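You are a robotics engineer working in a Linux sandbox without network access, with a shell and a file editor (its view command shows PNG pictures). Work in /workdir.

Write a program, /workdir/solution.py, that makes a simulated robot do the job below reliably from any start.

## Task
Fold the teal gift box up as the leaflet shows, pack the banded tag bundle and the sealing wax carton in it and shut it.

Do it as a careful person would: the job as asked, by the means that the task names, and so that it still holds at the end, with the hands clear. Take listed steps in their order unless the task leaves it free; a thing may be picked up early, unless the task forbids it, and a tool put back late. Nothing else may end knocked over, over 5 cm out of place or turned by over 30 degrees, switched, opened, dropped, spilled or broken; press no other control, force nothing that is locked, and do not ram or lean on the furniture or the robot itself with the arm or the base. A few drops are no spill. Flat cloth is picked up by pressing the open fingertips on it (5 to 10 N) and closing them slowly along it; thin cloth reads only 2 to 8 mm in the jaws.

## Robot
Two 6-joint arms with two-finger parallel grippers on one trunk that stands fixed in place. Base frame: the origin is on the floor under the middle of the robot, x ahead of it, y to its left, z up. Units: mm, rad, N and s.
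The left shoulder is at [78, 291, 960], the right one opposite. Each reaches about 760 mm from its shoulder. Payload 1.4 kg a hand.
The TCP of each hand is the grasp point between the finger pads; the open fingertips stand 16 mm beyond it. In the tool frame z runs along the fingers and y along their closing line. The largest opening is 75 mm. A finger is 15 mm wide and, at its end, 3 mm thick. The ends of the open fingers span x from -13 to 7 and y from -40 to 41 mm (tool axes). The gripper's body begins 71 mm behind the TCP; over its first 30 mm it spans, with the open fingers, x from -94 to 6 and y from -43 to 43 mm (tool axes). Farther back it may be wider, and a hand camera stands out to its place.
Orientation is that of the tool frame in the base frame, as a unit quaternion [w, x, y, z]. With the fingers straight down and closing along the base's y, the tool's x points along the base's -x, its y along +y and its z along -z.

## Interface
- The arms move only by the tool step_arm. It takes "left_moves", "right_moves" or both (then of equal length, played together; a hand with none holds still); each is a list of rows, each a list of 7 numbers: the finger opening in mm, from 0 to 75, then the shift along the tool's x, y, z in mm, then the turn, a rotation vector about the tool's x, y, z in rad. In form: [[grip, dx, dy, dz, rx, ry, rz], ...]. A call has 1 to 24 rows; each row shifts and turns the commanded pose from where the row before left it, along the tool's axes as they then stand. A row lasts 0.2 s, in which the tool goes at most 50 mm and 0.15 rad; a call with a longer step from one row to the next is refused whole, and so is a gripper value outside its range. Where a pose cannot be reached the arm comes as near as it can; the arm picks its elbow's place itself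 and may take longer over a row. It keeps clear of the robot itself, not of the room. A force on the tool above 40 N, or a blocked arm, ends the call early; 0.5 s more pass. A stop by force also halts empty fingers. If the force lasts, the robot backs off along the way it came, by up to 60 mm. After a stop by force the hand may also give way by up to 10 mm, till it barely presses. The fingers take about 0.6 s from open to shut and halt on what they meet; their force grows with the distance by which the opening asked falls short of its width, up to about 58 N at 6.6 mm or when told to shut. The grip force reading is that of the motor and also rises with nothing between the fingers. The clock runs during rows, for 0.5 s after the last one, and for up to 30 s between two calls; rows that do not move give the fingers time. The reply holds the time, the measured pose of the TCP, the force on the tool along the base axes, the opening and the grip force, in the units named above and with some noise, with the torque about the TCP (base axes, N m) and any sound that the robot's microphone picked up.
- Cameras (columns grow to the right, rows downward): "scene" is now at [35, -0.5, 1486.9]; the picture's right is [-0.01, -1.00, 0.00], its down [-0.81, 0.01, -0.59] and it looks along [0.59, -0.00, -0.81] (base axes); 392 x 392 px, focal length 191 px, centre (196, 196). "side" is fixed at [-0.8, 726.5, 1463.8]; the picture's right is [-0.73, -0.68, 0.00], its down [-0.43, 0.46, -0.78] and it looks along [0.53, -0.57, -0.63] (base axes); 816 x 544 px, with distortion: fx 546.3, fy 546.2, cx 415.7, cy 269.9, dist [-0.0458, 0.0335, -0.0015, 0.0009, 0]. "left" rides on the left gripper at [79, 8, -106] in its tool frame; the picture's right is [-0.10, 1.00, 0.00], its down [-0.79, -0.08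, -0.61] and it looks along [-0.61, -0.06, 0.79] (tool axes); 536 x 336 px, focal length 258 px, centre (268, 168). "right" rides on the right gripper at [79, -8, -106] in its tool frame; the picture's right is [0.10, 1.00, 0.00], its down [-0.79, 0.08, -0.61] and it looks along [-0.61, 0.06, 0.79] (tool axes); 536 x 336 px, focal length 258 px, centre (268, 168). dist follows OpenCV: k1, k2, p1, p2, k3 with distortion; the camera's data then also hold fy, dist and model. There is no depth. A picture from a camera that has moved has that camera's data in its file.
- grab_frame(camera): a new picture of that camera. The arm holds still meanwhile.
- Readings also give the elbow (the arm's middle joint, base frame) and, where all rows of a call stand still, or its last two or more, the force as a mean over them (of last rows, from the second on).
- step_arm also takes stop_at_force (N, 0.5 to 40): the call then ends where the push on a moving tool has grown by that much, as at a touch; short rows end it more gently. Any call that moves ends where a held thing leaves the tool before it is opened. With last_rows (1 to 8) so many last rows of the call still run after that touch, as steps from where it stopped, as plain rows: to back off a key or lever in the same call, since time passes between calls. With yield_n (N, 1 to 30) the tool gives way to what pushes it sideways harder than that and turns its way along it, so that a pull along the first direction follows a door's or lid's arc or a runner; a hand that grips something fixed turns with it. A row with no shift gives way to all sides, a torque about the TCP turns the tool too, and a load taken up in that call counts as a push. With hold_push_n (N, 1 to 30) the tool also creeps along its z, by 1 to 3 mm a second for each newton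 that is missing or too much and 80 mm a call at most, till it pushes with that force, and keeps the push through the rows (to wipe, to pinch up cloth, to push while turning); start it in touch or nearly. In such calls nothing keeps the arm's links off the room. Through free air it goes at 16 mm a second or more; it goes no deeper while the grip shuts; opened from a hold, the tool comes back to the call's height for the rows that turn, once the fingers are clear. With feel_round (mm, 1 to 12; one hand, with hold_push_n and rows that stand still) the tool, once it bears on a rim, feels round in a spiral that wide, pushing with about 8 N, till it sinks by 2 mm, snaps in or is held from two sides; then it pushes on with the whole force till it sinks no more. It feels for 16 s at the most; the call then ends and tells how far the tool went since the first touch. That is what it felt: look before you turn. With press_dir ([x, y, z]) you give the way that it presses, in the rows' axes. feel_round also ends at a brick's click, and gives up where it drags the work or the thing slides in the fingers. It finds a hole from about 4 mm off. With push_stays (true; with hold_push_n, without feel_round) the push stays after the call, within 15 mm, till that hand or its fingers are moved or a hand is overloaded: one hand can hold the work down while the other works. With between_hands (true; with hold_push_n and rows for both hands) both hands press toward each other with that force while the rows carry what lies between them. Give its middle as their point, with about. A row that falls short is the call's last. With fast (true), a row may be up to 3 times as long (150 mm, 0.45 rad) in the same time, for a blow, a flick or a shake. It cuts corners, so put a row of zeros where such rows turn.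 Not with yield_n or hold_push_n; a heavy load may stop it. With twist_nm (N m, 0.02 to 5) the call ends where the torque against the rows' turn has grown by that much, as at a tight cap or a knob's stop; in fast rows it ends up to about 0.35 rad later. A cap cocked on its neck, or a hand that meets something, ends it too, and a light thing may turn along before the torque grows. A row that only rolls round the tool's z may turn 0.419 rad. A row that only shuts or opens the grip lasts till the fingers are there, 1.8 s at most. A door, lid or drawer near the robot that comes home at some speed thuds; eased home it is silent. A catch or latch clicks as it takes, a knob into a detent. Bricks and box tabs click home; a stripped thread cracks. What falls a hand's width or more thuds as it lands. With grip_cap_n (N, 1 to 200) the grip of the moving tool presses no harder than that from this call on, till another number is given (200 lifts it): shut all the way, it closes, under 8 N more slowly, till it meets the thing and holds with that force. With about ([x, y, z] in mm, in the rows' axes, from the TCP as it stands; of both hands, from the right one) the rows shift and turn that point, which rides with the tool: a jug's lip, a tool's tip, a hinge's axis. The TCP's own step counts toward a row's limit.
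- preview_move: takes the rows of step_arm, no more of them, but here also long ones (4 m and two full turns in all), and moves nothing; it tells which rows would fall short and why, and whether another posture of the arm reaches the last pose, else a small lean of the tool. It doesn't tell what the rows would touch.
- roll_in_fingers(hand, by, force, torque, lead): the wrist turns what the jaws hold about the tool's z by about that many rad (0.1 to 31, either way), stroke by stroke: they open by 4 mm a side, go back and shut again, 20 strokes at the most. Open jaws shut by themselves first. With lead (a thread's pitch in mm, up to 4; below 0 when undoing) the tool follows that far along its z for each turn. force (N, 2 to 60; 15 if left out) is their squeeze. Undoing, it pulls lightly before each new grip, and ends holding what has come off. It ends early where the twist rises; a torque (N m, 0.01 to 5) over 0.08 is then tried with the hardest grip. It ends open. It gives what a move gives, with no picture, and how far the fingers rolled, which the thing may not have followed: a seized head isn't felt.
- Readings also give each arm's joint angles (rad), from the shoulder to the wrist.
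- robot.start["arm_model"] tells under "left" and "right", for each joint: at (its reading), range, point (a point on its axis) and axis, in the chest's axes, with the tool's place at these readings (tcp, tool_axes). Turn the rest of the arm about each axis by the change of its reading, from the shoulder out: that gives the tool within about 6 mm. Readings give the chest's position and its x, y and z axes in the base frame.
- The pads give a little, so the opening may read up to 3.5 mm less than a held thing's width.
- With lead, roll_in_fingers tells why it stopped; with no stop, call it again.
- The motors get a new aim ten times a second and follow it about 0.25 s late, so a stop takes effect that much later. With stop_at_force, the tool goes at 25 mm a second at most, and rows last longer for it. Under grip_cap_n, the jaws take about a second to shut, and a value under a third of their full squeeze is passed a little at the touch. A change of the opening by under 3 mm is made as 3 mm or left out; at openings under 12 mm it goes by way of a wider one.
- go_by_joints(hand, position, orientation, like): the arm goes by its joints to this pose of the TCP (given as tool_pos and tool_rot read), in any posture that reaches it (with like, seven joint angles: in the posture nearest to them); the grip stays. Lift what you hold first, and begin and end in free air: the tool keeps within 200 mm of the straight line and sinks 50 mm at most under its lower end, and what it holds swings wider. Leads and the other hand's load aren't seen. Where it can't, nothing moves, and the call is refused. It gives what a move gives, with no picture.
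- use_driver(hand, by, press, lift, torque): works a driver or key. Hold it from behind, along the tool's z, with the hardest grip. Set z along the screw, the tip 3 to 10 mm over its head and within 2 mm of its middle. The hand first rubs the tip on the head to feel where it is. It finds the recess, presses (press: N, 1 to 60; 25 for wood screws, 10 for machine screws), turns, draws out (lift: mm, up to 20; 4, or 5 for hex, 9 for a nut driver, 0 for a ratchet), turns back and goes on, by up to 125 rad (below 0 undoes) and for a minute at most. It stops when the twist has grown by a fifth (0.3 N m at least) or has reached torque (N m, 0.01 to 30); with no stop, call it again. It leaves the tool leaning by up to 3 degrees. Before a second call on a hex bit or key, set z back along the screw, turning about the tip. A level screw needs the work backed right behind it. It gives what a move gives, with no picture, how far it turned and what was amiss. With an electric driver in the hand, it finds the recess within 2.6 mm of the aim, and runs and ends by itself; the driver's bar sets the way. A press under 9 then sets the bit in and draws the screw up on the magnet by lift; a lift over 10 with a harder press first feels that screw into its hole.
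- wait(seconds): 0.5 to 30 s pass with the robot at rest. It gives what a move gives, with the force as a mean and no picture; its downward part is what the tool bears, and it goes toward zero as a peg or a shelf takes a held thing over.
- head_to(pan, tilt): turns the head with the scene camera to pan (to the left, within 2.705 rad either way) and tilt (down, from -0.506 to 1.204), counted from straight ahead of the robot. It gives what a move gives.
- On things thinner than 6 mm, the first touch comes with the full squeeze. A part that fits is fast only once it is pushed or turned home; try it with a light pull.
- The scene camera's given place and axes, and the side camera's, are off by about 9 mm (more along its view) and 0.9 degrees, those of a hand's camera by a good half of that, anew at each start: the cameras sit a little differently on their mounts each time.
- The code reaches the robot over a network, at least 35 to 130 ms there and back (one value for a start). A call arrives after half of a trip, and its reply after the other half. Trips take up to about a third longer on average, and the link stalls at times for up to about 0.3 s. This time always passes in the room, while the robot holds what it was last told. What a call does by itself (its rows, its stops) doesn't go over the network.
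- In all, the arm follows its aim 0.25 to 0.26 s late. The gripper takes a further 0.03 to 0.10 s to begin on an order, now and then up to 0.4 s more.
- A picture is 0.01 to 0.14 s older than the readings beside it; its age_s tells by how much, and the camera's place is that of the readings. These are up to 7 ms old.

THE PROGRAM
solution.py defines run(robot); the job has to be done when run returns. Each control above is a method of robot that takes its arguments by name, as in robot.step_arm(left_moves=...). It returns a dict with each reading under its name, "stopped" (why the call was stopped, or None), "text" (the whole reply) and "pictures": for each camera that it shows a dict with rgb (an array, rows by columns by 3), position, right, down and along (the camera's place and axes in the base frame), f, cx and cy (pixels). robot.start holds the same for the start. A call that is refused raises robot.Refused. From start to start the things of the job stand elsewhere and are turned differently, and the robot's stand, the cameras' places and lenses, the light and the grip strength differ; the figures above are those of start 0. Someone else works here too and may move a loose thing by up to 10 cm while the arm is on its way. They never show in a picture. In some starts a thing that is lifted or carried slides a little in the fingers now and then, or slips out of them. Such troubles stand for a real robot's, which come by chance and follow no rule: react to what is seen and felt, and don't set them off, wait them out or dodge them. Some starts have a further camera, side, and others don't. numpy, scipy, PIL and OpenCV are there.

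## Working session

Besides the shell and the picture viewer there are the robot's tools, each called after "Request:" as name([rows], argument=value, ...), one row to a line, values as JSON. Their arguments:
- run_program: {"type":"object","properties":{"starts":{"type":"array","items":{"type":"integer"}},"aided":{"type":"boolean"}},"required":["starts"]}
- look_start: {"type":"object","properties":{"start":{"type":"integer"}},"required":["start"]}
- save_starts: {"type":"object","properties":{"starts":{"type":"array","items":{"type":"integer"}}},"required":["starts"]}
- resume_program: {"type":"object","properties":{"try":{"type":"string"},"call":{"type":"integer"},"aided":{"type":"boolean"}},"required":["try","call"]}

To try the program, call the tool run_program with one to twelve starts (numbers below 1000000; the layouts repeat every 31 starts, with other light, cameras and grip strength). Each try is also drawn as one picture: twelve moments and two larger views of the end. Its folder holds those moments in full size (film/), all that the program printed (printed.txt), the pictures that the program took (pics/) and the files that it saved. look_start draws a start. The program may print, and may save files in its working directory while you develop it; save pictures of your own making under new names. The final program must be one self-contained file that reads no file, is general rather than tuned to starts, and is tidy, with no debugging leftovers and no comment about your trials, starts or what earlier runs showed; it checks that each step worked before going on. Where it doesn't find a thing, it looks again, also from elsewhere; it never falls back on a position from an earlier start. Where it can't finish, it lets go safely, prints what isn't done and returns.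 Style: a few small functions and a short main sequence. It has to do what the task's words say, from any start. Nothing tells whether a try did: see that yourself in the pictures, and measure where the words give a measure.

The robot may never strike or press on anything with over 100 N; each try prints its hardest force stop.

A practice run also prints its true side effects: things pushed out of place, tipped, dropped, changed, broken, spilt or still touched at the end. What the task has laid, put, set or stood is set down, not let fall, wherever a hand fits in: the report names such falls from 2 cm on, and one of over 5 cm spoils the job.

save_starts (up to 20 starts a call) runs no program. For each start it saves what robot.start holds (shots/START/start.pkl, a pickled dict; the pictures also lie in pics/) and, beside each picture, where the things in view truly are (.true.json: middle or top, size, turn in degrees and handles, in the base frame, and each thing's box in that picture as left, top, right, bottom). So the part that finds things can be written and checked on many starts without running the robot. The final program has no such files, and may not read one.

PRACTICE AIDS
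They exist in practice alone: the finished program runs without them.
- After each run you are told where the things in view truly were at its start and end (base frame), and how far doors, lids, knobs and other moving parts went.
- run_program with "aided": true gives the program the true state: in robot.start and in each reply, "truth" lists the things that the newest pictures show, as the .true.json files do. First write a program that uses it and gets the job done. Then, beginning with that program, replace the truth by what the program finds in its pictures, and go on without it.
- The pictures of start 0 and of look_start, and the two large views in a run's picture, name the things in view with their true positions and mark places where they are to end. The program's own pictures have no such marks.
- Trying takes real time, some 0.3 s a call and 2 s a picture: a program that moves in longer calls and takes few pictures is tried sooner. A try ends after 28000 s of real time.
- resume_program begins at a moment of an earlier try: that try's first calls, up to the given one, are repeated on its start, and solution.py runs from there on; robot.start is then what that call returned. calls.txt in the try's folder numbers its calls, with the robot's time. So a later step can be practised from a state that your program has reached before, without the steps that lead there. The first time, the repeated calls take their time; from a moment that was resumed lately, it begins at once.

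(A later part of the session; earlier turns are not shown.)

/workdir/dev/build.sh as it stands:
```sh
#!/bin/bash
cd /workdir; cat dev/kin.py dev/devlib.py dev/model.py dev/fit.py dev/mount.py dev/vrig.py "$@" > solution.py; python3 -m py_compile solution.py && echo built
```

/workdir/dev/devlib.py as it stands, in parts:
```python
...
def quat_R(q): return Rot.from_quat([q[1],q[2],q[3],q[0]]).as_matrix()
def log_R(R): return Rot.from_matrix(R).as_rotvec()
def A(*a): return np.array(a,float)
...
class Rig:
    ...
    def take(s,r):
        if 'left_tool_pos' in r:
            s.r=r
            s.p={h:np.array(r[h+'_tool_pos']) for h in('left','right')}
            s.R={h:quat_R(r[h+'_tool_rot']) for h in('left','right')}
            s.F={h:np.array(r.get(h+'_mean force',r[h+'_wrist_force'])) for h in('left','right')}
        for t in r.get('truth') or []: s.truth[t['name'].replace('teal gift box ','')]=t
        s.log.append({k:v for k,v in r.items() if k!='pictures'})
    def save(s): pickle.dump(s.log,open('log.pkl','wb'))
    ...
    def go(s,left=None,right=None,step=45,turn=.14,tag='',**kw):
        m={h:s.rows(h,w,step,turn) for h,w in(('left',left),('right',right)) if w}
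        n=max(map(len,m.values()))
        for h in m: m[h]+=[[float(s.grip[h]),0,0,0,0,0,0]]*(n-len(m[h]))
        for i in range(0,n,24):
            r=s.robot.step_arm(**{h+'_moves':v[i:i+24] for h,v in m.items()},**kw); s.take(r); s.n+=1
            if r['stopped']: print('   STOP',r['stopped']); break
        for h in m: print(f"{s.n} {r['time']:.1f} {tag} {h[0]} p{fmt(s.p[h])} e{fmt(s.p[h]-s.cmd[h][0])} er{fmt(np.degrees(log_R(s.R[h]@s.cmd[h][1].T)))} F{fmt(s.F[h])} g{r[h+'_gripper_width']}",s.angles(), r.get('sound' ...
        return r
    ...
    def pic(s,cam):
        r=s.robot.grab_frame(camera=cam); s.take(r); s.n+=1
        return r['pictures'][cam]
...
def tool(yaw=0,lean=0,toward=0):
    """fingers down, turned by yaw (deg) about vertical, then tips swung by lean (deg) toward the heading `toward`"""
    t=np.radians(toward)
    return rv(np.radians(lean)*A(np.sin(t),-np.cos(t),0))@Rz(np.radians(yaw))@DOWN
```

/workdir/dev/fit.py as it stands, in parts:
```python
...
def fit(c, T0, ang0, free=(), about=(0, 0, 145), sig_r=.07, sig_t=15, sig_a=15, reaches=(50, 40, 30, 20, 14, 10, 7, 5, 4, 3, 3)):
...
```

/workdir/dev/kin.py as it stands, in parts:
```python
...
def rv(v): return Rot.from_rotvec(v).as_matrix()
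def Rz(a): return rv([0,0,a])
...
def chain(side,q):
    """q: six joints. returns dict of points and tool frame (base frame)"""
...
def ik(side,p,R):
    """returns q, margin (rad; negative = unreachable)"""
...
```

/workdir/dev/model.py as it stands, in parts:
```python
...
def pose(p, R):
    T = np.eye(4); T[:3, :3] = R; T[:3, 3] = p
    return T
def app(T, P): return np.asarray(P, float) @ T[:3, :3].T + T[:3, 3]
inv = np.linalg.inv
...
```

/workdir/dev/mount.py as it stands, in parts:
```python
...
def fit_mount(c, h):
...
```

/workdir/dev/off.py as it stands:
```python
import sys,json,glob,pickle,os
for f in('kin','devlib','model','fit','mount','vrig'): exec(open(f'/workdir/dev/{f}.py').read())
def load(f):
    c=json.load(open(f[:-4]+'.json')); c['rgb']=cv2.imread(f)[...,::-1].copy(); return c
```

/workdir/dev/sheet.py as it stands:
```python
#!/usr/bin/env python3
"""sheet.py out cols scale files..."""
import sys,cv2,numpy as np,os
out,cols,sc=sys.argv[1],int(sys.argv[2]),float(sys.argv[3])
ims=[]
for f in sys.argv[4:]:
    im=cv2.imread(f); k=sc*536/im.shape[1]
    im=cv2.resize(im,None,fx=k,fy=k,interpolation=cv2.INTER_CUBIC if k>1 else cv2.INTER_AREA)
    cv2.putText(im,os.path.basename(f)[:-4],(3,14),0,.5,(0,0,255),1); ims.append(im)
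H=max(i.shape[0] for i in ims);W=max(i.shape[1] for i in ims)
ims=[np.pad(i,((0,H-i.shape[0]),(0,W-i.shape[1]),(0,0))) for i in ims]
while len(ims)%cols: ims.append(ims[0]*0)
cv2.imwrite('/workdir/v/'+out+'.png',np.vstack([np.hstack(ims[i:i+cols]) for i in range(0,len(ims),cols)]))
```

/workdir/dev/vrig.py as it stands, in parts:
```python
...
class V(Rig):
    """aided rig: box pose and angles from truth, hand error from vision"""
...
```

```bash
cd /workdir; ls runs/006_start29 runs/006_start29/pics | tr '\n' ' '; dev/sheet.py a 3 1 runs/006_start29/fit{006,012,016,019,031}*.png runs/006_start29/pics/*_side.png; head -5 runs/006_start29/printed.txt
```

```text
runs/006_start29: calls.txt film film.png fit002_left.png fit003_right.png fit005_left.png fit006_right.png fit008_right.png fit010_right.png fit012_right.png fit014_left.png fit016_left.png fit019_left.png fit022_left.png fit031_left.png log.pkl pics printed.txt solution.py state14.pkl state22.pkl  runs/006_start29/pics: 000_left.json 000_left.png 000_right.json 000_right.png 000_scene.json 000_scene.png 000_side.json 000_side.png 002_left.json 002_left.png 003_right.json 003_right.png 005_left.json 005_left.png 006_right.json 006_right.png 009_right.json 009_right.png 011_right.json 011_right.png 013_right.json 013_right.png 015_left.json 015_left.png 018_left.json 018_left.png 020_side.json 020_side.png 021_left.json 021_left.png 023_side.json 023_side.png 024_left.json 024_left.png 034_side.json 034_side.png 035_left.json 035_left.png [-9.39692621e-01 -2.22044605e-16 -3.42020143e-01]
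1 2.9  l p[294.7 88.1 877.0] e[-2.5 1.2 0.1] er[-0.1 0.4 0.1] F[-1.6 4.3 -0.6] g75.0  
1 2.9  r p[473.1 10.9 868.0] e[-0.9 -3.0 3.9] er[-0.1 0.2 -0.4] F[-4.8 -4.3 0.0] g0.0  
  look l 144/186 dp[-4.9 3.4 -4.2] dR[-2.4 2.1 1.7] sd[0.8 1.6 2.1] at[-132.3 45.1 108.5]
  look r 148/168 dp[2.1 5.7 1.2] dR[-0.1 -4.4 1.6] sd[1.4 1.1 2.3] at[42.4 -47.7 105.4]
```

View /workdir/v/a.png

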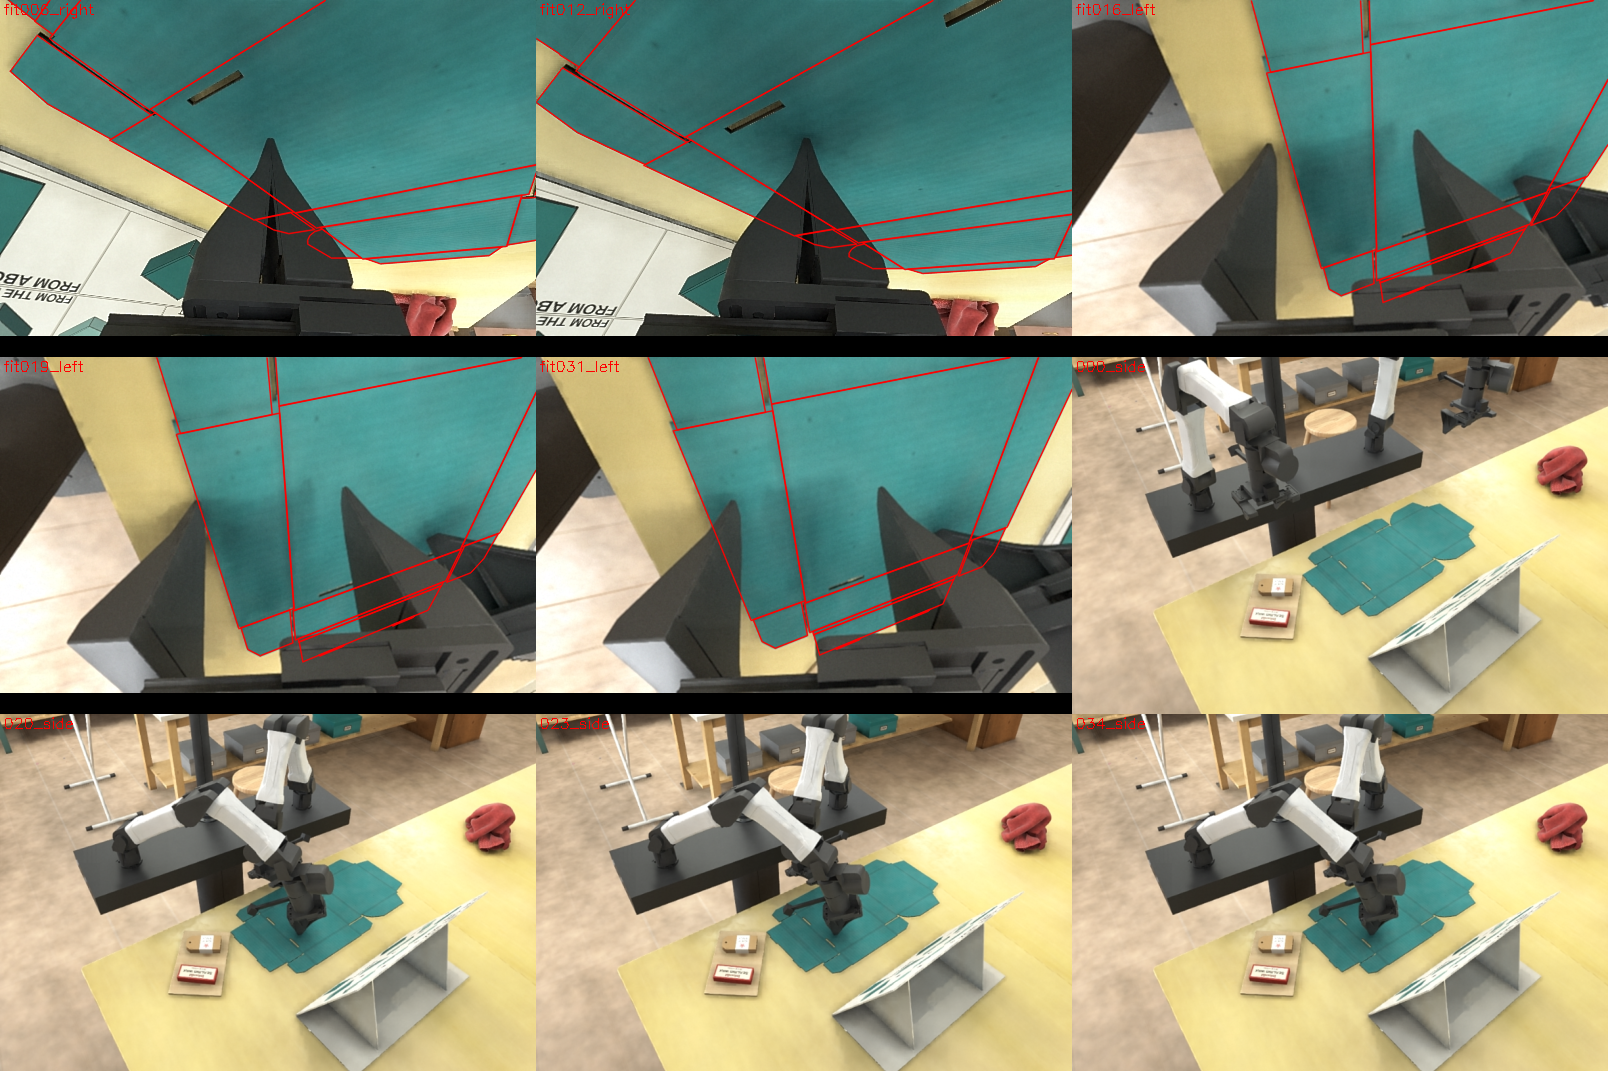

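```bash
cd /workdir; python3 - <<'E'
s=open('dev/devlib.py').read()
s=s.replace("s.log.append({k:v for k,v in r.items() if k!='pictures'})","s.log.append({k:v for k,v in r.items() if k!='pictures'}); s.log[-1]['cmd']=dict(getattr(s,'cmd',{}))")
s=s.replace("for h in m: print(","for h in m if tag is not None else (): print(")
open('dev/devlib.py','w').write(s)
E
cat > dev/e3.py <<'E'
def run(robot):
    g=V(robot); t=time.time()
    try: main(g)
    finally: g.save(); print('real',time.time()-t, time.time())
def main(g):
    rng=np.random.default_rng(int(g.B[0,3]))
    c=g.B[:3,3]
    for k in range(9):
        while True:
            way={}
            for h,s in(('left',1),('right',-1)):
                p=A(rng.uniform(280,520),c[1]*.8+s*rng.uniform(130,200),rng.uniform(850,920))
                hd=np.degrees(np.arctan2(c[1]+40-p[1],c[0]-p[0]))
                way[h]=(p,tool(hd+rng.uniform(-30,30),rng.uniform(0,35),np.degrees(np.arctan2(p[1]-300*s,p[0]-60))+rng.uniform(-60,60)),75)
            W={h:chain(h,ik(h,*way[h][:2])[0])[0] for h in way}
            if min(ik(h,*way[h][:2])[1] for h in way)>.2 and np.linalg.norm(W['left'][2]-W['right'][2])>260: break
        g.go(left=[way['left']],right=[way['right']],tag=None)
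        g.pic('left'); g.pic('right')
        for j in range(3):
            amp=[25,8,12][j]
            g.go(**{h:[(g.cmd[h][0]+rng.normal(size=3)*amp*[1,.6,.6]/1.5,)] for h in way},step=[20,8,4][j],tag=None)
E
dev/build.sh dev/e3.py
```

```text
built
```

Request:
run_program(starts=[29,13,22], aided=true)

```text
start 29: the program ran to its end; ended at 52 s after 54 calls; force stops 0; side effects: none; picture: runs/007_start29/film.png
truly, at the start (base frame, mm): teal gift box middle [431.0, 63.0, 751.0], turned 7.0 degrees; banded tag bundle middle [380.0, -225.0, 764.0], turned -121.0 degrees; teal gift box inside top [430.0, 65.0, 753.0], turned 7.0 degrees; sealing wax carton middle [463.0, -281.0, 764.0], turned -128.0 degrees; small order board middle [422.0, -253.0, 753.0], turned -124.0 degrees; teal gift box lid flap middle [391.0, 383.0, 751.0], turned to 0.0 degrees (shut 90.0, open 0.0); teal gift box left front ear middle [326.0, -63.0, 751.0], turned to -0.0 degrees (shut 90.0, open 0.0); teal gift box inner wall middle [451.0, -105.0, 751.0], turned to 0.0 degrees (shut 90.0, open 0.0); teal gift box wall top middle [448.0, -77.0, 751.0], turned to -0.0 degrees (shut 90.0, open 0.0); teal gift box left lid wing middle [295.0, 271.0, 751.0], turned to 0.0 degrees (shut 90.0, open 0.0); teal gift box front wall middle [444.0, -48.0, 751.0], turned to -0.0 degrees (shut 90.0, open 0.0); teal gift box lid middle [404.0, 281.0, 751.0], turned to 0.0 degrees (shut 90.0, open 0.0); teal gift box left side middle [312.0, 49.0, 751.0], turned to 0.0 degrees (shut 90.0, open 0.0); teal gift box right lid wing middle [512.0, 298.0, 751.0], turned to 0.0 degrees (shut 90.0, open 0.0); teal gift box left back ear middle [298.0, 160.0, 751.0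], turned to 0.0 degrees (shut 90.0, open 0.0); teal gift box right front ear middle [563.0, -34.0, 751.0], turned to -0.0 degrees (shut 90.0, open 0.0)
truly, at the end (base frame, mm): teal gift box middle [431.0, 63.0, 751.0], turned 7.0 degrees; banded tag bundle middle [380.0, -225.0, 764.0], turned -121.0 degrees; teal gift box inside top [430.0, 65.0, 753.0], turned 7.0 degrees; sealing wax carton middle [463.0, -281.0, 764.0], turned -128.0 degrees; teal gift box inner wall middle [451.0, -105.0, 751.0], turned to 0.0 degrees (shut 90.0, open 0.0); teal gift box wall top middle [448.0, -77.0, 751.0], turned to -0.0 degrees (shut 90.0, open 0.0); teal gift box lid middle [404.0, 281.0, 751.0], turned to 0.0 degrees (shut 90.0, open 0.0); teal gift box front wall middle [444.0, -48.0, 751.0], turned to -0.0 degrees (shut 90.0, open 0.0); teal gift box left lid wing middle [295.0, 271.0, 751.0], turned to 0.0 degrees (shut 90.0, open 0.0); teal gift box left front ear middle [326.0, -63.0, 751.0], turned to -0.0 degrees (shut 90.0, open 0.0); teal gift box back wall middle [417.0, 175.0, 751.0], turned to -0.0 degrees (shut 90.0, open 0.0); teal gift box left back ear middle [298.0, 160.0, 751.0], turned to 0.0 degrees (shut 90.0, open 0.0); small order board middle [422.0, -253.0, 753.0], turned -124.0 degrees; teal gift box lid flap middle [391.0, 383.0, 751.0], turned to 0.0 degrees (shut 90.0, open 0.0); teal gift box right lid wing middle [512.0, 298.0, 751.0], turned to 0.0 degrees (shut 90.0, open 0.0); teal gift box right front ear middle [563.0, -34.0, 751.0], turned to -0.0 degrees (shut 90.0, open 0.0)
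truly, parts that move: teal gift box lid flap turns from 90 (shut) to 0 (open) degrees: 0 at the start, 0 to 0 on the way, 0 at the end; teal gift box left front ear turns from 90 (shut) to 0 (open) degrees: -0 at the start, -0 to -0 on the way, -0 at the end; teal gift box inner wall turns from 90 (shut) to 0 (open) degrees: 0 at the start, 0 to 0 on the way, 0 at the end; teal gift box wall top turns from 90 (shut) to 0 (open) degrees: -0 at the start, -0 to -0 on the way, -0 at the end; teal gift box left lid wing turns from 90 (shut) to 0 (open) degrees: 0 at the start, 0 to 0 on the way, 0 at the end; teal gift box front wall turns from 90 (shut) to 0 (open) degrees: -0 at the start, -0 to -0 on the way, -0 at the end; teal gift box lid turns from 90 (shut) to 0 (open) degrees: 0 at the start, 0 to 0 on the way, 0 at the end; teal gift box left side turns from 90 (shut) to 0 (open) degrees: 0 at the start, 0 to 0 on the way, 0 at the end
real 153.5201666355133 1798476724.457119

start 13: the program ran to its end; ended at 47 s after 54 calls; force stops 0; side effects: none; picture: runs/007_start13/film.png
truly, at the start (base frame, mm): teal gift box middle [380.0, 128.0, 751.0], turned 9.0 degrees; banded tag bundle middle [536.0, -221.0, 764.0], turned 6.0 degrees; teal gift box inside top [380.0, 129.0, 753.0], turned 9.0 degrees; sealing wax carton middle [531.0, -121.0, 764.0], turned -1.0 degrees; teal gift box left side middle [262.0, 109.0, 751.0], turned to -0.0 degrees (shut 90.0, open 0.0); teal gift box left front ear middle [279.0, -2.0, 751.0], turned to -0.0 degrees (shut 90.0, open 0.0); teal gift box left back ear middle [245.0, 220.0, 751.0], turned to 0.0 degrees (shut 90.0, open 0.0); teal gift box front wall middle [397.0, 17.0,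 751.0], turned to -0.0 degrees (shut 90.0, open 0.0); teal gift box back wall middle [363.0, 239.0, 751.0], turned to -0.0 degrees (shut 90.0, open 0.0); teal gift box wall top middle [402.0, -12.0, 751.0], turned to -0.0 degrees (shut 90.0, open 0.0); teal gift box inner wall middle [406.0, -40.0, 751.0], turned to -0.0 degrees (shut 90.0, open 0.0); teal gift box left lid wing middle [238.0, 331.0, 751.0], turned to 0.0 degrees (shut 90.0, open 0.0); teal gift box right side middle [498.0, 146.0, 751.0], turned to 0.0 degrees (shut 90.0, open 0.0); teal gift box lid middle [346.0, 344.0, 751.0], turned to 0.0 degrees (shut 90.0, open 0.0); teal gift box right front ear middle [515.0, 35.0, 751.0], turned to -0.0 degrees (shut 90.0, open 0.0); teal gift box right back ear middle [481.0, 257.0, 751.0], turned to 0.0 degrees (shut 90.0, open 0.0)
truly, at the end (base frame, mm): teal gift box middle [380.0, 128.0, 751.0], turned 9.0 degrees; banded tag bundle middle [536.0, -221.0, 764.0], turned 6.0 degrees; teal gift box inside top [380.0, 129.0, 753.0], turned 9.0 degrees; sealing wax carton middle [531.0, -121.0, 764.0], turned -1.0 degrees; teal gift box back wall middle [363.0, 239.0, 751.0], turned to -0.0 degrees (shut 90.0, open 0.0); teal gift box lid middle [346.0, 344.0, 751.0], turned to 0.0 degrees (shut 90.0, open 0.0); teal gift box inner wall middle [406.0, -40.0, 751.0], turned to -0.0 degrees (shut 90.0, open 0.0); teal gift box left lid wing middle [238.0, 331.0, 751.0], turned to 0.0 degrees (shut 90.0, open 0.0); teal gift box left back ear middle [245.0, 220.0, 751.0], turned to 0.0 degrees (shut 90.0, open 0.0); teal gift box wall top middle [402.0, -12.0, 751.0], turned to -0.0 degrees (shut 90.0, open 0.0); teal gift box right front ear middle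 [515.0, 35.0, 751.0], turned to -0.0 degrees (shut 90.0, open 0.0); teal gift box front wall middle [397.0, 17.0, 751.0], turned to -0.0 degrees (shut 90.0, open 0.0); small order board middle [534.0, -171.0, 753.0], turned 3.0 degrees; teal gift box lid flap middle [331.0, 446.0, 751.0], turned to 0.0 degrees (shut 90.0, open 0.0); teal gift box right lid wing middle [454.0, 365.0, 751.0], turned to 0.0 degrees (shut 90.0, open 0.0); teal gift box right back ear middle [481.0, 257.0, 751.0], turned to 0.0 degrees (shut 90.0, open 0.0)
truly, parts that move: teal gift box left side turns from 90 (shut) to 0 (open) degrees: -0 at the start, -0 to -0 on the way, -0 at the end; teal gift box left front ear turns from 90 (shut) to 0 (open) degrees: -0 at the start, -0 to -0 on the way, -0 at the end; teal gift box left back ear turns from 90 (shut) to 0 (open) degrees: 0 at the start, 0 to 0 on the way, 0 at the end; teal gift box front wall turns from 90 (shut) to 0 (open) degrees: -0 at the start, -0 to -0 on the way, -0 at the end; teal gift box back wall turns from 90 (shut) to 0 (open) degrees: -0 at the start, -0 to -0 on the way, -0 at the end; teal gift box wall top turns from 90 (shut) to 0 (open) degrees: -0 at the start, -0 to -0 on the way, -0 at the end; teal gift box inner wall turns from 90 (shut) to 0 (open) degrees: -0 at the start, -0 to -0 on the way, -0 at the end; teal gift box left lid wing turns from 90 (shut) to 0 (open) degrees: 0 at the start, 0 to 0 on the way, 0 at the end
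real 141.850919008255 1798476710.799003

start 22: the program ran to its end; ended at 46 s after 54 calls; force stops 0; side effects: none; picture: runs/007_start22/film.png
truly, at the start (base frame, mm): teal gift box middle [418.0, 69.0, 751.0], turned -9.0 degrees; banded tag bundle middle [502.0, -235.0, 764.0], turned -57.0 degrees; teal gift box inside top [419.0, 71.0, 753.0], turned -9.0 degrees; sealing wax carton middle [588.0, -185.0, 764.0], turned -64.0 degrees; teal gift box left lid wing middle [344.0, 306.0, 751.0], turned to 0.0 degrees (shut 90.0, open 0.0); teal gift box lid flap middle [467.0, 387.0, 751.0], turned to 0.0 degrees (shut 90.0, open 0.0); teal gift box lid middle [452.0, 286.0, 751.0], turned to 0.0 degrees (shut 90.0, open 0.0); teal gift box left back ear middle [317.0, 198.0, 751.0], turned to 0.0 degrees (shut 90.0, open 0.0); teal gift box back wall middle [435.0, 180.0, 751.0], turned to -0.0 degrees (shut 90.0, open 0.0); teal gift box right lid wing middle [560.0, 272.0, 751.0], turned to 0.0 degrees (shut 90.0, open 0.0); teal gift box left side middle [300.0, 87.0, 751.0], turned to 0.0 degrees (shut 90.0, open 0.0); teal gift box right back ear middle [553.0, 161.0, 751.0], turned to 0.0 degrees (shut 90.0, open 0.0)
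truly, at the end (base frame, mm): teal gift box middle [418.0, 69.0, 751.0], turned -9.0 degrees; banded tag bundle middle [502.0, -235.0, 764.0], turned -57.0 degrees; teal gift box inside top [419.0, 71.0, 753.0], turned -9.0 degrees; sealing wax carton middle [588.0, -185.0, 764.0], turned -64.0 degrees; teal gift box inner wall middle [393.0, -99.0, 751.0], turned to -0.0 degrees (shut 90.0, open 0.0); teal gift box wall top middle [397.0, -71.0, 751.0], turned to -0.0 degrees (shut 90.0, open 0.0); teal gift box front wall middle [401.0, -42.0, 751.0], turned to -0.0 degrees (shut 90.0, open 0.0); teal gift box right front ear middle [519.0, -60.0, 751.0], turned to -0.0 degrees (shut 90.0, open 0.0); teal gift box left back ear middle [317.0, 198.0, 751.0], turned to 0.0 degrees (shut 90.0, open 0.0); teal gift box left lid wing middle [344.0, 306.0, 751.0], turned to 0.0 degrees (shut 90.0, open 0.0); small order board middle [545.0, -210.0, 753.0], turned -60.0 degrees; teal gift box back wall middle [435.0, 180.0, 751.0], turned to -0.0 degrees (shut 90.0, open 0.0); teal gift box lid middle [452.0, 286.0, 751.0], turned to 0.0 degrees (shut 90.0, open 0.0); teal gift box left front ear middle [283.0, -24.0, 751.0], turned to -0.0 degrees (shut 90.0, open 0.0); teal gift box right side middle [537.0, 51.0, 751.0], turned to 0.0 degrees (shut 90.0, open 0.0); teal gift box left side middle [300.0, 87.0, 751.0], turned to 0.0 degrees (shut 90.0, open 0.0)
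truly, parts that move: teal gift box left lid wing turns from 90 (shut) to 0 (open) degrees: 0 at the start, 0 to 0 on the way, 0 at the end; teal gift box lid flap turns from 90 (shut) to 0 (open) degrees: 0 at the start, 0 to 0 on the way, 0 at the end; teal gift box lid turns from 90 (shut) to 0 (open) degrees: 0 at the start, 0 to 0 on the way, 0 at the end; teal gift box left back ear turns from 90 (shut) to 0 (open) degrees: 0 at the start, 0 to 0 on the way, 0 at the end; teal gift box back wall turns from 90 (shut) to 0 (open) degrees: -0 at the start, -0 to -0 on the way, -0 at the end; teal gift box right lid wing turns from 90 (shut) to 0 (open) degrees: 0 at the start, 0 to 0 on the way, 0 at the end; teal gift box left side turns from 90 (shut) to 0 (open) degrees: 0 at the start, 0 to 0 on the way, 0 at the end; teal gift box right back ear turns from 90 (shut) to 0 (open) degrees: 0 at the start, 0 to 0 on the way, 0 at the end
real 135.617431640625 1798476705.6949542
```

```bash
ls /workdir/runs
```

```text
003_start18
004_start18
005_start29
006_start29
007_start13
007_start22
007_start29
```

```bash
cd /workdir/dev
cat > an3.py <<'E'
from off import *
np.set_printoptions(linewidth=200,suppress=True,precision=2)
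for st in(29,13,22):
    log=pickle.load(open(f'/workdir/runs/007_start{st}/log.pkl','rb'))
    log=[l for l in log if 'left_tool_pos' in l]
    for h in('left','right'):
        q=np.array([np.delete(l[h+'_joint angles'],2) for l in log])
        qc=np.array([ik(h,*l['cmd'][h])[0] for l in log[1:]])
        fk=np.array([chain(h,x)[1]-l[h+'_tool_pos'] for x,l in zip(q,log)])
        dq=np.diff(q,axis=0); e=(qc-q[1:])*1000
        print(st,h,'fk',abs(fk).max().round(1))
        for j in range(6):
            up=dq[:,j]>.004; dn=dq[:,j]<-.004; stt=~up&~dn
            print(f'  j{j} up {e[up,j].mean():.1f}+-{e[up,j].std():.1f} dn {e[dn,j].mean():.1f}+-{e[dn,j].std():.1f} stuck range {e[stt,j].min() if stt.any() else 0:.1f} {e[stt,j].max() if stt.any() else 0:.1f}')
        if st==29 and h=='left': print(np.c_[dq*1000,e][:16].round(0))
E
python3 an3.py
```

```text
29 left fk 0.7
  j0 up 3.5+-2.7 dn -4.2+-1.6 stuck range -4.8 5.2
  j1 up 10.5+-3.8 dn -9.1+-4.8 stuck range -11.8 9.4
  j2 up 4.9+-4.6 dn -10.9+-5.4 stuck range -8.6 7.1
  j3 up 5.8+-4.3 dn -5.4+-3.6 stuck range -9.0 6.9
  j4 up 4.9+-6.0 dn -7.7+-1.8 stuck range -9.1 11.8
  j5 up 7.9+-2.6 dn -4.8+-2.1 stuck range -6.3 10.6
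[[  810.   -46.   541.  -539.    41.    85.     1.     6.     3.    -4.     5.     4.]
 [   11.    25.    -2.   -21.     0.     9.     2.     7.     3.    -7.     6.     6.]
 [    5.     0.     0.     0.     0.     5.     2.     9.     1.    -7.     6.     6.]
 [   -4.     0.    14.   -14.     0.     0.    -1.     1.     8.    -7.     6.    -1.]
 [ -214.   211.  -312.  -195.  -303.  -941.    -7.     9.    -7.    -5.   -10.    -2.]
 [  -32.    77.  -103.    26.   -12.   -24.    -5.     7.    -6.     3.    -8.    -7.]
 [  -14.    40.   -58.    19.    -4.   -12.    -2.     9.    -8.     5.    -8.    -6.]
 [  -15.   -30.    56.    -3.    -5.   -18.    -5.   -13.     9.    -8.    -9.    -6.]
 [  282.  -344.   381.    66.   155.  1325.     3.   -17.    16.    -2.     3.     9.]
 [   -3.   -73.    50.    23.    -2.    -2.    -5.   -14.    13.    -0.     2.     0.]
 [  -19.    -5.    11.     0.     0.   -14.    -2.   -10.     7.    -3.    -1.    -2.]
 [    8.    -2.     7.    -6.     0.     4.     6.    -5.     6.    -8.     2.    10.]
 [ -155.   463.  -381.  -263.    96. -1592.    -5.     9.    -4.    -9.    -7.    -7.]
 [    0.   -30.    74.   -28.     0.     0.    -4.   -16.     9.   -12.    -7.    -6.]
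 [   -9.   -35.    50.   -21.    -1.   -10.    -3.   -13.     8.    -8.    -9.    -4.]
 [  -17.    23.   -68.    26.    -7.   -18.    -3.    11.   -10.     5.    -9.    -2.]]
29 right fk 0.6
  j0 up 4.0+-1.4 dn -3.4+-1.7 stuck range -3.8 1.8
  j1 up 12.3+-2.6 dn -9.4+-1.8 stuck range -14.5 15.0
  j2 up 3.0+-3.0 dn -12.1+-3.4 stuck range -11.4 6.5
  j3 up 7.4+-2.3 dn -4.2+-2.9 stuck range -8.2 11.9
  j4 up 6.2+-3.0 dn -4.1+-2.9 stuck range -8.9 8.9
  j5 up 7.0+-2.6 dn -2.7+-2.7 stuck range -1.8 9.6
13 left fk 0.6
  j0 up 3.3+-3.2 dn -1.2+-3.2 stuck range -5.1 2.6
  j1 up 5.5+-5.1 dn -8.2+-5.4 stuck range -7.3 5.6
  j2 up 9.0+-3.6 dn -11.0+-4.1 stuck range -13.5 3.5
  j3 up 6.7+-3.7 dn -3.1+-5.2 stuck range -6.0 10.3
  j4 up 6.2+-2.3 dn -2.1+-2.9 stuck range -5.5 8.0
  j5 up 5.2+-3.0 dn -3.3+-4.0 stuck range -7.4 3.1
13 right fk 0.8
  j0 up 2.6+-1.9 dn -3.8+-1.9 stuck range -3.2 3.3
  j1 up 11.1+-2.0 dn -9.3+-1.6 stuck range -13.1 14.1
  j2 up 5.4+-2.2 dn -10.2+-4.2 stuck range -12.9 4.5
  j3 up 6.7+-4.3 dn -4.3+-3.6 stuck range -4.7 10.6
  j4 up 4.8+-3.3 dn -1.6+-4.9 stuck range -7.4 10.6
  j5 up 5.6+-2.5 dn -5.0+-2.8 stuck range -9.4 6.8
22 left fk 1.0
  j0 up 2.8+-4.7 dn -1.8+-2.8 stuck range -5.4 2.5
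  j1 up 12.7+-4.7 dn -6.7+-4.9 stuck range -2.2 16.6
  j2 up 7.7+-3.6 dn -5.2+-6.4 stuck range -4.3 7.7
  j3 up -0.5+-3.5 dn -10.6+-3.4 stuck range -10.7 1.8
  j4 up 8.7+-3.5 dn -1.5+-3.9 stuck range -1.8 12.0
  j5 up 7.9+-3.8 dn -2.9+-3.4 stuck range -7.4 5.7
22 right fk 0.7
  j0 up 0.3+-3.5 dn -1.9+-1.9 stuck range -3.5 4.1
  j1 up 11.3+-3.0 dn -8.1+-6.2 stuck range -13.5 15.6
  j2 up 2.7+-5.0 dn -9.9+-5.0 stuck range -9.3 2.6
  j3 up 7.9+-3.3 dn -3.7+-4.3 stuck range -10.9 7.4
  j4 up 4.0+-2.3 dn -7.8+-3.5 stuck range -9.1 4.3
  j5 up 5.8+-4.3 dn -4.3+-3.1 stuck range -3.9 6.7
```

```bash
cd /workdir/dev; cat > an3b.py <<'E'
from off import *
from scipy.optimize import least_squares
np.set_printoptions(linewidth=200,suppress=True,precision=1)
DATA={}
for st in(29,13,22):
    d=f'/workdir/runs/007_start{st}/'
    log=pickle.load(open(d+'log.pkl','rb'))
    t=[t for t in log[0]['truth'] if t['name']=='teal gift box'][0]; B=pose(t['centre'][:2]+[751.4],Rz(np.radians(t['yaw'])))
    for h in('left','right'):
        files=sorted(glob.glob(d+f'pics/*_{h}.png')); M,ql=fit_mount(load(files[0]),h)
        Ms=np.array([fit_mount(load(f),h)[0][:3,3] for f in files])
        reads=[log[0]]+[log[i] for i in range(1,len(log)-1) if 'left_tool_pos' in log[i] and 'left_tool_pos' not in log[i+1]]
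        D=[]; dR=np.eye(3)
        for f,l in zip(files,reads):
            c=load(f); X0=pose(l[h+'_tool_pos'],quat_R(l[h+'_tool_rot'])); q=np.delete(l[h+'_joint angles'],2)
            T,_,I=fit(c,inv(X0@M)@B,{}); X=B@inv(M@T)
            if I['good']>100: D.append((q,X0,X,I['cov'],c,T,I))
        DATA[st,h]=(M,B,[(a,b,c_,d_,T,I) for a,b,c_,d_,_,T,I in D])
        print(st,h,'mount',M[:3,3],'sd',Ms.std(0),len(D))
        for q,X0,X,cov,c,T,I in D: print('   ',np.degrees(q).round(0),X[:3,3]-X0[:3,3],np.degrees(log_R(X[:3,:3]@X0[:3,:3].T)),np.sqrt(np.diag(cov))[3:6],I['good']) if st==29 else 0
pickle.dump(DATA,open('/workdir/v/cal.pkl','wb'))
E
python3 an3b.py; cat > an3c.py <<'E'
from off import *
from scipy.optimize import least_squares
np.set_printoptions(linewidth=200,suppress=True,precision=1)
DATA=pickle.load(open('/workdir/v/cal.pkl','rb'))
def grav(h,q):
    P,p,R=chain(h,q); m=[(1.2,(P[0]+P[1])/2),(1.0,(P[1]+P[2])/2),(.5,P[3]),(.7,P[4])]
    r=lambda x:np.hypot(x[0]-60,x[1]-(300 if h=='left' else -300))
    return np.array([sum(w*(r(x)-r(P[j])) for w,x in m[j:])*.00981 for j in range(3)])
for (st,h),(M,B,D) in DATA.items():
  for name in('const','joint','joint+tool','joint+tool+grav','all'):
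    def model(x,q,X0):
        if name=='const': return pose(X0[:3,3]+x[6:9],rv(x[9:12])@X0[:3,:3])
        dq=x[:6].copy()
        if name in('joint+tool+grav','all'): dq[1:4]+=x[12:15]*grav(h,q)
        _,p,R=chain(h,q+dq); _,p0,R0=chain(h,q); X=pose(X0[:3,3]+p-p0,R@R0.T@X0[:3,:3])
        if name!='joint': X=X@pose(x[6:9],rv(x[9:12]))
        if name=='all': X=pose(x[15:18],rv(x[18:21]))@X
        return X
    def res(x,raw=False):
        out=[]
        for q,X0,X,cov,T,I in D:
            E=inv(model(x,q,X0)@M)@B@inv(T); a=A(0,0,145); e=np.r_[log_R(E[:3,:3]),app(E,a)-a]
            out.append(e*[57,57,57,1,1,1] if raw else np.linalg.cholesky(inv(cov+np.diag([.002]*3+[.3]*3)**2)).T@e)
        return np.array(out) if raw else np.r_[np.ravel(out),x/np.r_[[.05]*6,[10]*3,[.05]*3,[.01]*3,[3]*3,[.01]*3]]
    r=least_squares(res,np.zeros(21)); e=res(r.x,True)
    print(st,h,name,'cost %.0f'%r.cost,np.sqrt((e**2).mean(0)),'| dq',np.degrees(r.x[:6]),r.x[6:9],np.degrees(r.x[9:12]),r.x[12:15]*1000 if 'grav' in name else '')
E
python3 an3c.py
```

```text
29 left mount [  76.5    6.  -103.4] sd [0.1 0.  0.1] 10
    [-26.   6.  91.  83.  91. -26.] [-1.7 -2.5  1.6] [-2.6 -2.9  2.4] [1.  1.5 1. ] 217
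    [ 20.   3. 122.  52.  93. -21.] [-2.9 -3.4 -2.2] [-3.2 -0.1  2. ] [0.6 0.8 0.6] 202
    [  9.  17. 105.  39.  76. -74.] [-0.8  0.1  2.7] [-3.5  0.5  1.1] [1.1 0.8 0.6] 185
    [ 21.   2. 120.  45.  83.  -1.] [-2.  -1.2  0.5] [-3.   0.2  1.7] [0.7 0.8 0.5] 195
    [ 12.  24. 102.  31.  89. -93.] [-1.7  1.3  0.1] [-3.4  0.6  1. ] [0.5 0.9 0.8] 188
    [   8.   18.  106.   41.   69. -104.] [-0.9  1.5  2.1] [-3.3  1.   1.2] [0.8 1.  0.6] 180
    [ 20.  24. 100.  48.  84. -58.] [-1.5  0.3  0.4] [-3.2  0.8  2.1] [1.1 0.4 0.3] 165
    [ 27.   5. 127.  30. 109.  -0.] [-1.6 -1.  -3.3] [-3.2  0.1  1.2] [0.6 0.7 0.3] 144
    [ 13.  40.  67.  71.  90. -82.] [-1.6  1.1 -1.1] [-3.3  0.5  2.2] [0.8 0.8 0.8] 211
    [ 21.  17. 113.  38. 106. -61.] [-1.6  1.3 -4. ] [-3.8  0.9  1.4] [1.4 0.6 0.4] 110
29 right mount [  77.1   -8.3 -102.9] sd [0.  0.  0.1] 10
    [14. 11. 89. 80. 90. 15.] [-1.2  3.3  1.2] [-1.2 -4.3  2.1] [1.2 2.6 1.7] 165
    [ 47.  19. 114.  29. 112. -55.] [-2.6  9.4  6. ] [-0.2 -3.4  1.9] [0.9 0.6 0.4] 131
    [ 50.  19. 114.  30. 112. -38.] [-1.6  8.7  6. ] [ 0.1 -3.1  1.8] [1.  0.5 0.8] 147
    [ 27.  37.  79.  57.  89. -65.] [1.1 8.7 3.4] [-0.3 -3.7  2.2] [0.7 0.3 0.4] 184
    [ 39.  31.  88.  58.  93. -59.] [-1.  10.   0.6] [ 0.3 -3.9  2.4] [0.8 0.5 0.5] 165
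    [ 36.  16. 104.  60.  91. -34.] [0.1 9.2 0.5] [ 0.2 -3.9  2.5] [0.7 0.9 1. ] 189
    [ 32.  17. 108.  32.  92. -48.] [-1.1  8.9  7.4] [-0.4 -3.8  1.9] [0.8 0.4 0.3] 243
    [ 37.  14. 119.  43.  87. -34.] [1.2 7.  0.9] [ 0.3 -4.1  2.3] [0.4 0.6 0.8] 217
    [ 32.   5. 122.  32.  84.  -2.] [-0.3  6.8  2.5] [-0.5 -4.7  2. ] [0.4 0.7 0.6] 256
    [ 26.  14. 117.  21.  79. -24.] [-1.1  6.1  4.5] [-0.7 -4.8  1.5] [0.5 0.6 0.3] 228
13 left mount [  86.4   10.7 -103.1] sd [0.1 0.1 0.1] 10
13 right mount [ 74.7  -5.5 -96.7] sd [0.1 0.1 0.1] 8
22 left mount [  83.7    6.6 -108.2] sd [0.  0.  0.1] 9
22 right mount [  74.4   -4.8 -110. ] sd [0. 0. 0.] 9
29 left const cost 511 [1.  0.6 0.4 1.7 1.5 1.6] | dq [0. 0. 0. 0. 0. 0.] [-1.5  0.1 -0.3] [-3.4  0.3  1.7] 
29 left joint cost 111 [0.5 0.3 0.3 0.7 0.9 1.1] | dq [-1.4 -0.7  0.5 -0.4 -3.2  1. ] [0. 0. 0.] [0. 0. 0.] 
29 left joint+tool cost 47 [0.3 0.2 0.2 0.6 0.8 1.2] | dq [-1.3 -0.4  0.5 -0.4 -2.8  0.3] [-0.7  0.1 -0.3] [ 0.2 -0.7 -0.7] 
29 left joint+tool+grav cost 44 [0.3 0.2 0.1 0.5 0.8 1.1] | dq [-1.3 -0.7  1.9 -0.3 -2.8  0.3] [-0.5  0.   0.4] [ 0.2 -0.7 -0.7] [ 0.6 -6.3  6.9]
29 left all cost 28 [0.2 0.1 0.1 0.5 0.7 0.8] | dq [-1.7  0.2  0.9  0.1 -3.1  0.4] [-0.8  0.2  0.3] [ 0.3 -0.7 -0.7] 
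29 right const cost 326 [0.4 0.4 0.5 2.1 1.8 2. ] | dq [0. 0. 0. 0. 0. 0.] [-1.2  8.2  3.8] [-0.4 -4.   2. ] 
29 right joint cost 210 [0.4 0.4 0.4 1.6 1.4 2.2] | dq [ 1.9 -1.7  2.1 -3.4  2.  -0.9] [0. 0. 0.] [0. 0. 0.] 
29 right joint+tool cost 161 [0.4 0.3 0.3 1.1 1.5 2.6] | dq [ 1.4 -1.8  2.4 -3.6  1.9 -0.6] [-2.3  1.8 -0.6] [ 0.2 -0.  -0.8] 
29 right joint+tool+grav cost 117 [0.4 0.3 0.3 1.  1.4 2. ] | dq [ 1.4 -3.8  3.1 -3.4  1.3 -0.5] [-2.5  0.5  0.9] [ 0.7  0.3 -0.9] [ 4.1 -2.9  8.5]
29 right all cost 26 [0.1 0.1 0.2 0.6 0.6 0.7] | dq [ 0.1 -0.8  1.7 -3.3  1.4 -1. ] [-0.7 -1.6  3.2] [-0.1 -0.5 -0.9] 
13 left const cost 654 [0.8 0.6 0.8 1.7 1.7 2. ] | dq [0. 0. 0. 0. 0. 0.] [-0.8  2.6  1. ] [ 2.1 -0.6  1.2] 
13 left joint cost 209 [0.6 0.4 0.4 1.4 1.  1.1] | dq [ 1.1  0.  -0.1  0.4  2.9  1.9] [0. 0. 0.] [0. 0. 0.] 
13 left joint+tool cost 66 [0.4 0.2 0.3 1.7 1.3 0.6] | dq [ 0.9  0.4 -0.2  0.8  3.1  1.1] [-2.2 -0.1 -0.1] [-0.2 -0.8 -0.7] 
13 left joint+tool+grav cost 53 [0.3 0.3 0.3 1.7 1.3 0.6] | dq [ 0.9  0.3 -0.5  1.   3.1  1. ] [-2.5 -0.3  1.5] [-0.2 -0.8 -0.7] [-0.9  0.3  8.5]
13 left all cost 32 [0.3 0.2 0.2 1.2 1.3 0.4] | dq [-0.3 -1.   0.7  0.8  3.   0.8] [-0.2  0.4 -0.5] [-0.1 -1.1 -0.5] 
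13 right const cost 190 [0.4 0.4 0.3 2.1 1.3 1.4] | dq [0. 0. 0. 0. 0. 0.] [-0.5  8.1  5. ] [-0.3 -3.1  2.3] 
13 right joint cost 80 [0.2 0.2 0.2 1.2 1.4 0.8] | dq [ 1.4 -0.8  0.6 -1.7  1.5 -1.7] [0. 0. 0.] [0. 0. 0.] 
13 right joint+tool cost 57 [0.2 0.2 0.1 1.1 0.9 0.7] | dq [ 1.3 -0.1  0.3 -1.8  1.4 -0.7] [-0.9 -0.2 -3.7] [ 0.4 -0.1 -1.1] 
13 right joint+tool+grav cost 50 [0.2 0.2 0.2 0.8 0.9 0.6] | dq [ 1.4  0.3  1.8 -2.1  1.5 -0.6] [-1.2 -0.6 -5.5] [ 0.3 -0.1 -1.2] [-0.5 -5.1 -5.1]
13 right all cost 25 [0.1 0.2 0.2 0.8 0.8 0.9] | dq [ 0.8  0.6 -0.1 -2.   1.4 -1.1] [-0.5 -2.5 -2.4] [-0.  -0.3 -1.4] 
22 left const cost 249 [0.5 0.5 0.5 1.4 1.  1. ] | dq [0. 0. 0. 0. 0. 0.] [-1.4  1.2 -1.3] [-0.3  0.5  3.2] 
22 left joint cost 113 [0.3 0.3 0.3 1.3 1.  1. ] | dq [-0.2 -0.2  0.4 -0.3  0.3  3.2] [0. 0. 0.] [0. 0. 0.] 
22 left joint+tool cost 68 [0.3 0.2 0.2 1.1 0.9 0.7] | dq [-0.   0.5  0.6 -0.7  0.3  1.5] [-0.3  0.2 -3.6] [-0.2 -0.4 -1.7] 
22 left joint+tool+grav cost 50 [0.2 0.2 0.2 1.1 0.6 0.6] | dq [-0.1  0.8  0.5 -0.3  0.3  1.6] [-0.8 -0.1 -1.7] [-0.2 -0.6 -1.5] [-1.7 -0.4  5.7]
22 left all cost 30 [0.1 0.2 0.2 1.  0.5 0.6] | dq [-0.9  0.6 -0.1  0.6  0.1  1.6] [-1.2 -0.5 -2.4] [-0.3 -0.5 -1.7] 
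22 right const cost 194 [0.4 0.4 0.4 1.  0.9 1.6] | dq [0. 0. 0. 0. 0. 0.] [-1.   6.6  1. ] [ 0.5 -1.5  1.9] 
22 right joint cost 145 [0.3 0.3 0.3 1.3 1.3 1.5] | dq [ 0.7 -0.5  0.7 -1.5 -0.2 -1.3] [0. 0. 0.] [0. 0. 0.] 
22 right joint+tool cost 75 [0.2 0.2 0.2 0.9 0.8 1.2] | dq [ 0.4  0.2  0.5 -1.9 -0.4 -1.1] [-1.8  2.4 -4.2] [ 0.4  0.1 -0.5] 
22 right joint+tool+grav cost 65 [0.2 0.3 0.2 0.8 0.8 1.2] | dq [ 0.4 -0.4 -1.2 -2.  -0.4 -1.1] [-1.5  1.9 -5. ] [ 0.4  0.3 -0.4] [  1.5   7.9 -10.9]
22 right all cost 37 [0.2 0.2 0.1 0.3 0.9 0.6] | dq [-0.1  1.  -1.5 -1.2 -0.3 -1.7] [-1.1 -0.9 -0.6] [ 0.  -0.2 -0.6] 
```

```bash
cd /workdir/dev
cat >> kin.py <<'E'
def jac(side,q):
    _,p,R=chain(side,q); J=np.zeros((6,6))
    for j in range(6):
        d=np.array(q,float); d[j]+=1e-5; _,p1,R1=chain(side,d)
        J[:,j]=np.r_[(p1-p)/1000,Rot.from_matrix(R1@R.T).as_rotvec()]/1e-5
    return J
E
python3 - <<'E'
from off import *
np.set_printoptions(linewidth=200,suppress=True,precision=2)
for run in('006_start29','007_start29','007_start13','007_start22'):
  log=pickle.load(open(f'/workdir/runs/{run}/log.pkl','rb'))
  log=[l for l in log if 'left_tool_pos' in l][1:]
  if 'cmd' not in log[0]: continue
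  for h in('left','right'):
    q=np.array([np.delete(l[h+'_joint angles'],2) for l in log]); qc=np.array([ik(h,*l['cmd'][h])[0] for l in log])
    tau=np.array([jac(h,x).T@np.r_[l[h+'_wrist_force'],l[h+'_wrist_torque']] for x,l in zip(q,log)]); e=qc-q
    print(run,h,np.array([np.polyfit(e[:,j],tau[:,j],1)[0] for j in range(6)]),np.array([np.corrcoef(e[:,j],tau[:,j])[0,1] for j in range(6)]),tau.std(0))
E
sed -n 8,22p /workdir/runs/006_start29/printed.txt | grep -v look | cut -c1-110
```

```text
007_start29 left [ -13.22   32.91 -117.96   19.86   -0.99  -12.73] [-0.21  0.64 -0.74  0.14 -0.06 -0.47] [0.28 0.5  1.37 0.95 0.11 0.17]
007_start29 right [ -23.49   14.19 -110.92  -10.66    1.89   -9.92] [-0.32  0.31 -0.75 -0.08  0.08 -0.44] [0.27 0.47 1.19 0.8  0.13 0.12]
007_start13 left [-32.76  24.84 -86.96  38.47   6.39  -8.66] [-0.39  0.49 -0.79  0.34  0.17 -0.39] [0.32 0.41 1.11 0.67 0.17 0.12]
007_start13 right [ -44.07   35.68 -138.05   72.08    8.4   -20.7 ] [-0.41  0.58 -0.77  0.46  0.41 -0.56] [0.36 0.53 1.4  1.02 0.11 0.2 ]
007_start22 left [ -43.26    6.72 -129.     17.27    3.37   -9.55] [-0.57  0.17 -0.85  0.13  0.1  -0.5 ] [0.31 0.39 1.15 0.75 0.18 0.11]
007_start22 right [ -23.26    6.36 -118.82    6.14   -1.29  -13.8 ] [-0.23  0.11 -0.69  0.05 -0.05 -0.47] [0.3  0.55 1.32 0.9  0.12 0.16]
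7 5.9 hold3 r p[475.6 8.3 774.8] e[2.0 2.9 8.1] er[0.2 -0.8 0.0] F[-0.9 -0.9 2.4] g0.0  
9 6.9 hold-3 r p[475.4 8.3 768.7] e[1.8 2.9 8.0] er[0.1 -0.7 -0.0] F[-1.0 0.0 2.5] g0.0  
11 8.0 hold-9 r p[475.3 8.3 768.4] e[1.7 2.9 13.7] er[0.1 -0.7 -0.0] F[0.2 0.4 4.6] g0.0  
13 9.5  l p[301.6 79.2 784.3] e[1.2 -2.3 6.4] er[-0.6 0.2 0.1] F[-0.6 -1.1 4.3] g74.8  
MARK 14
15 11.4  l p[310.7 82.3 782.6] e[-10.5 -1.8 3.7] er[-1.0 2.5 -0.1] F[-5.4 1.5 6.3] g75.0  
17 13.0  l p[317.8 84.6 787.3] e[-4.9 0.3 -5.3] er[-0.1 1.4 0.0] F[-0.4 -0.3 -1.8] g75.0  
```

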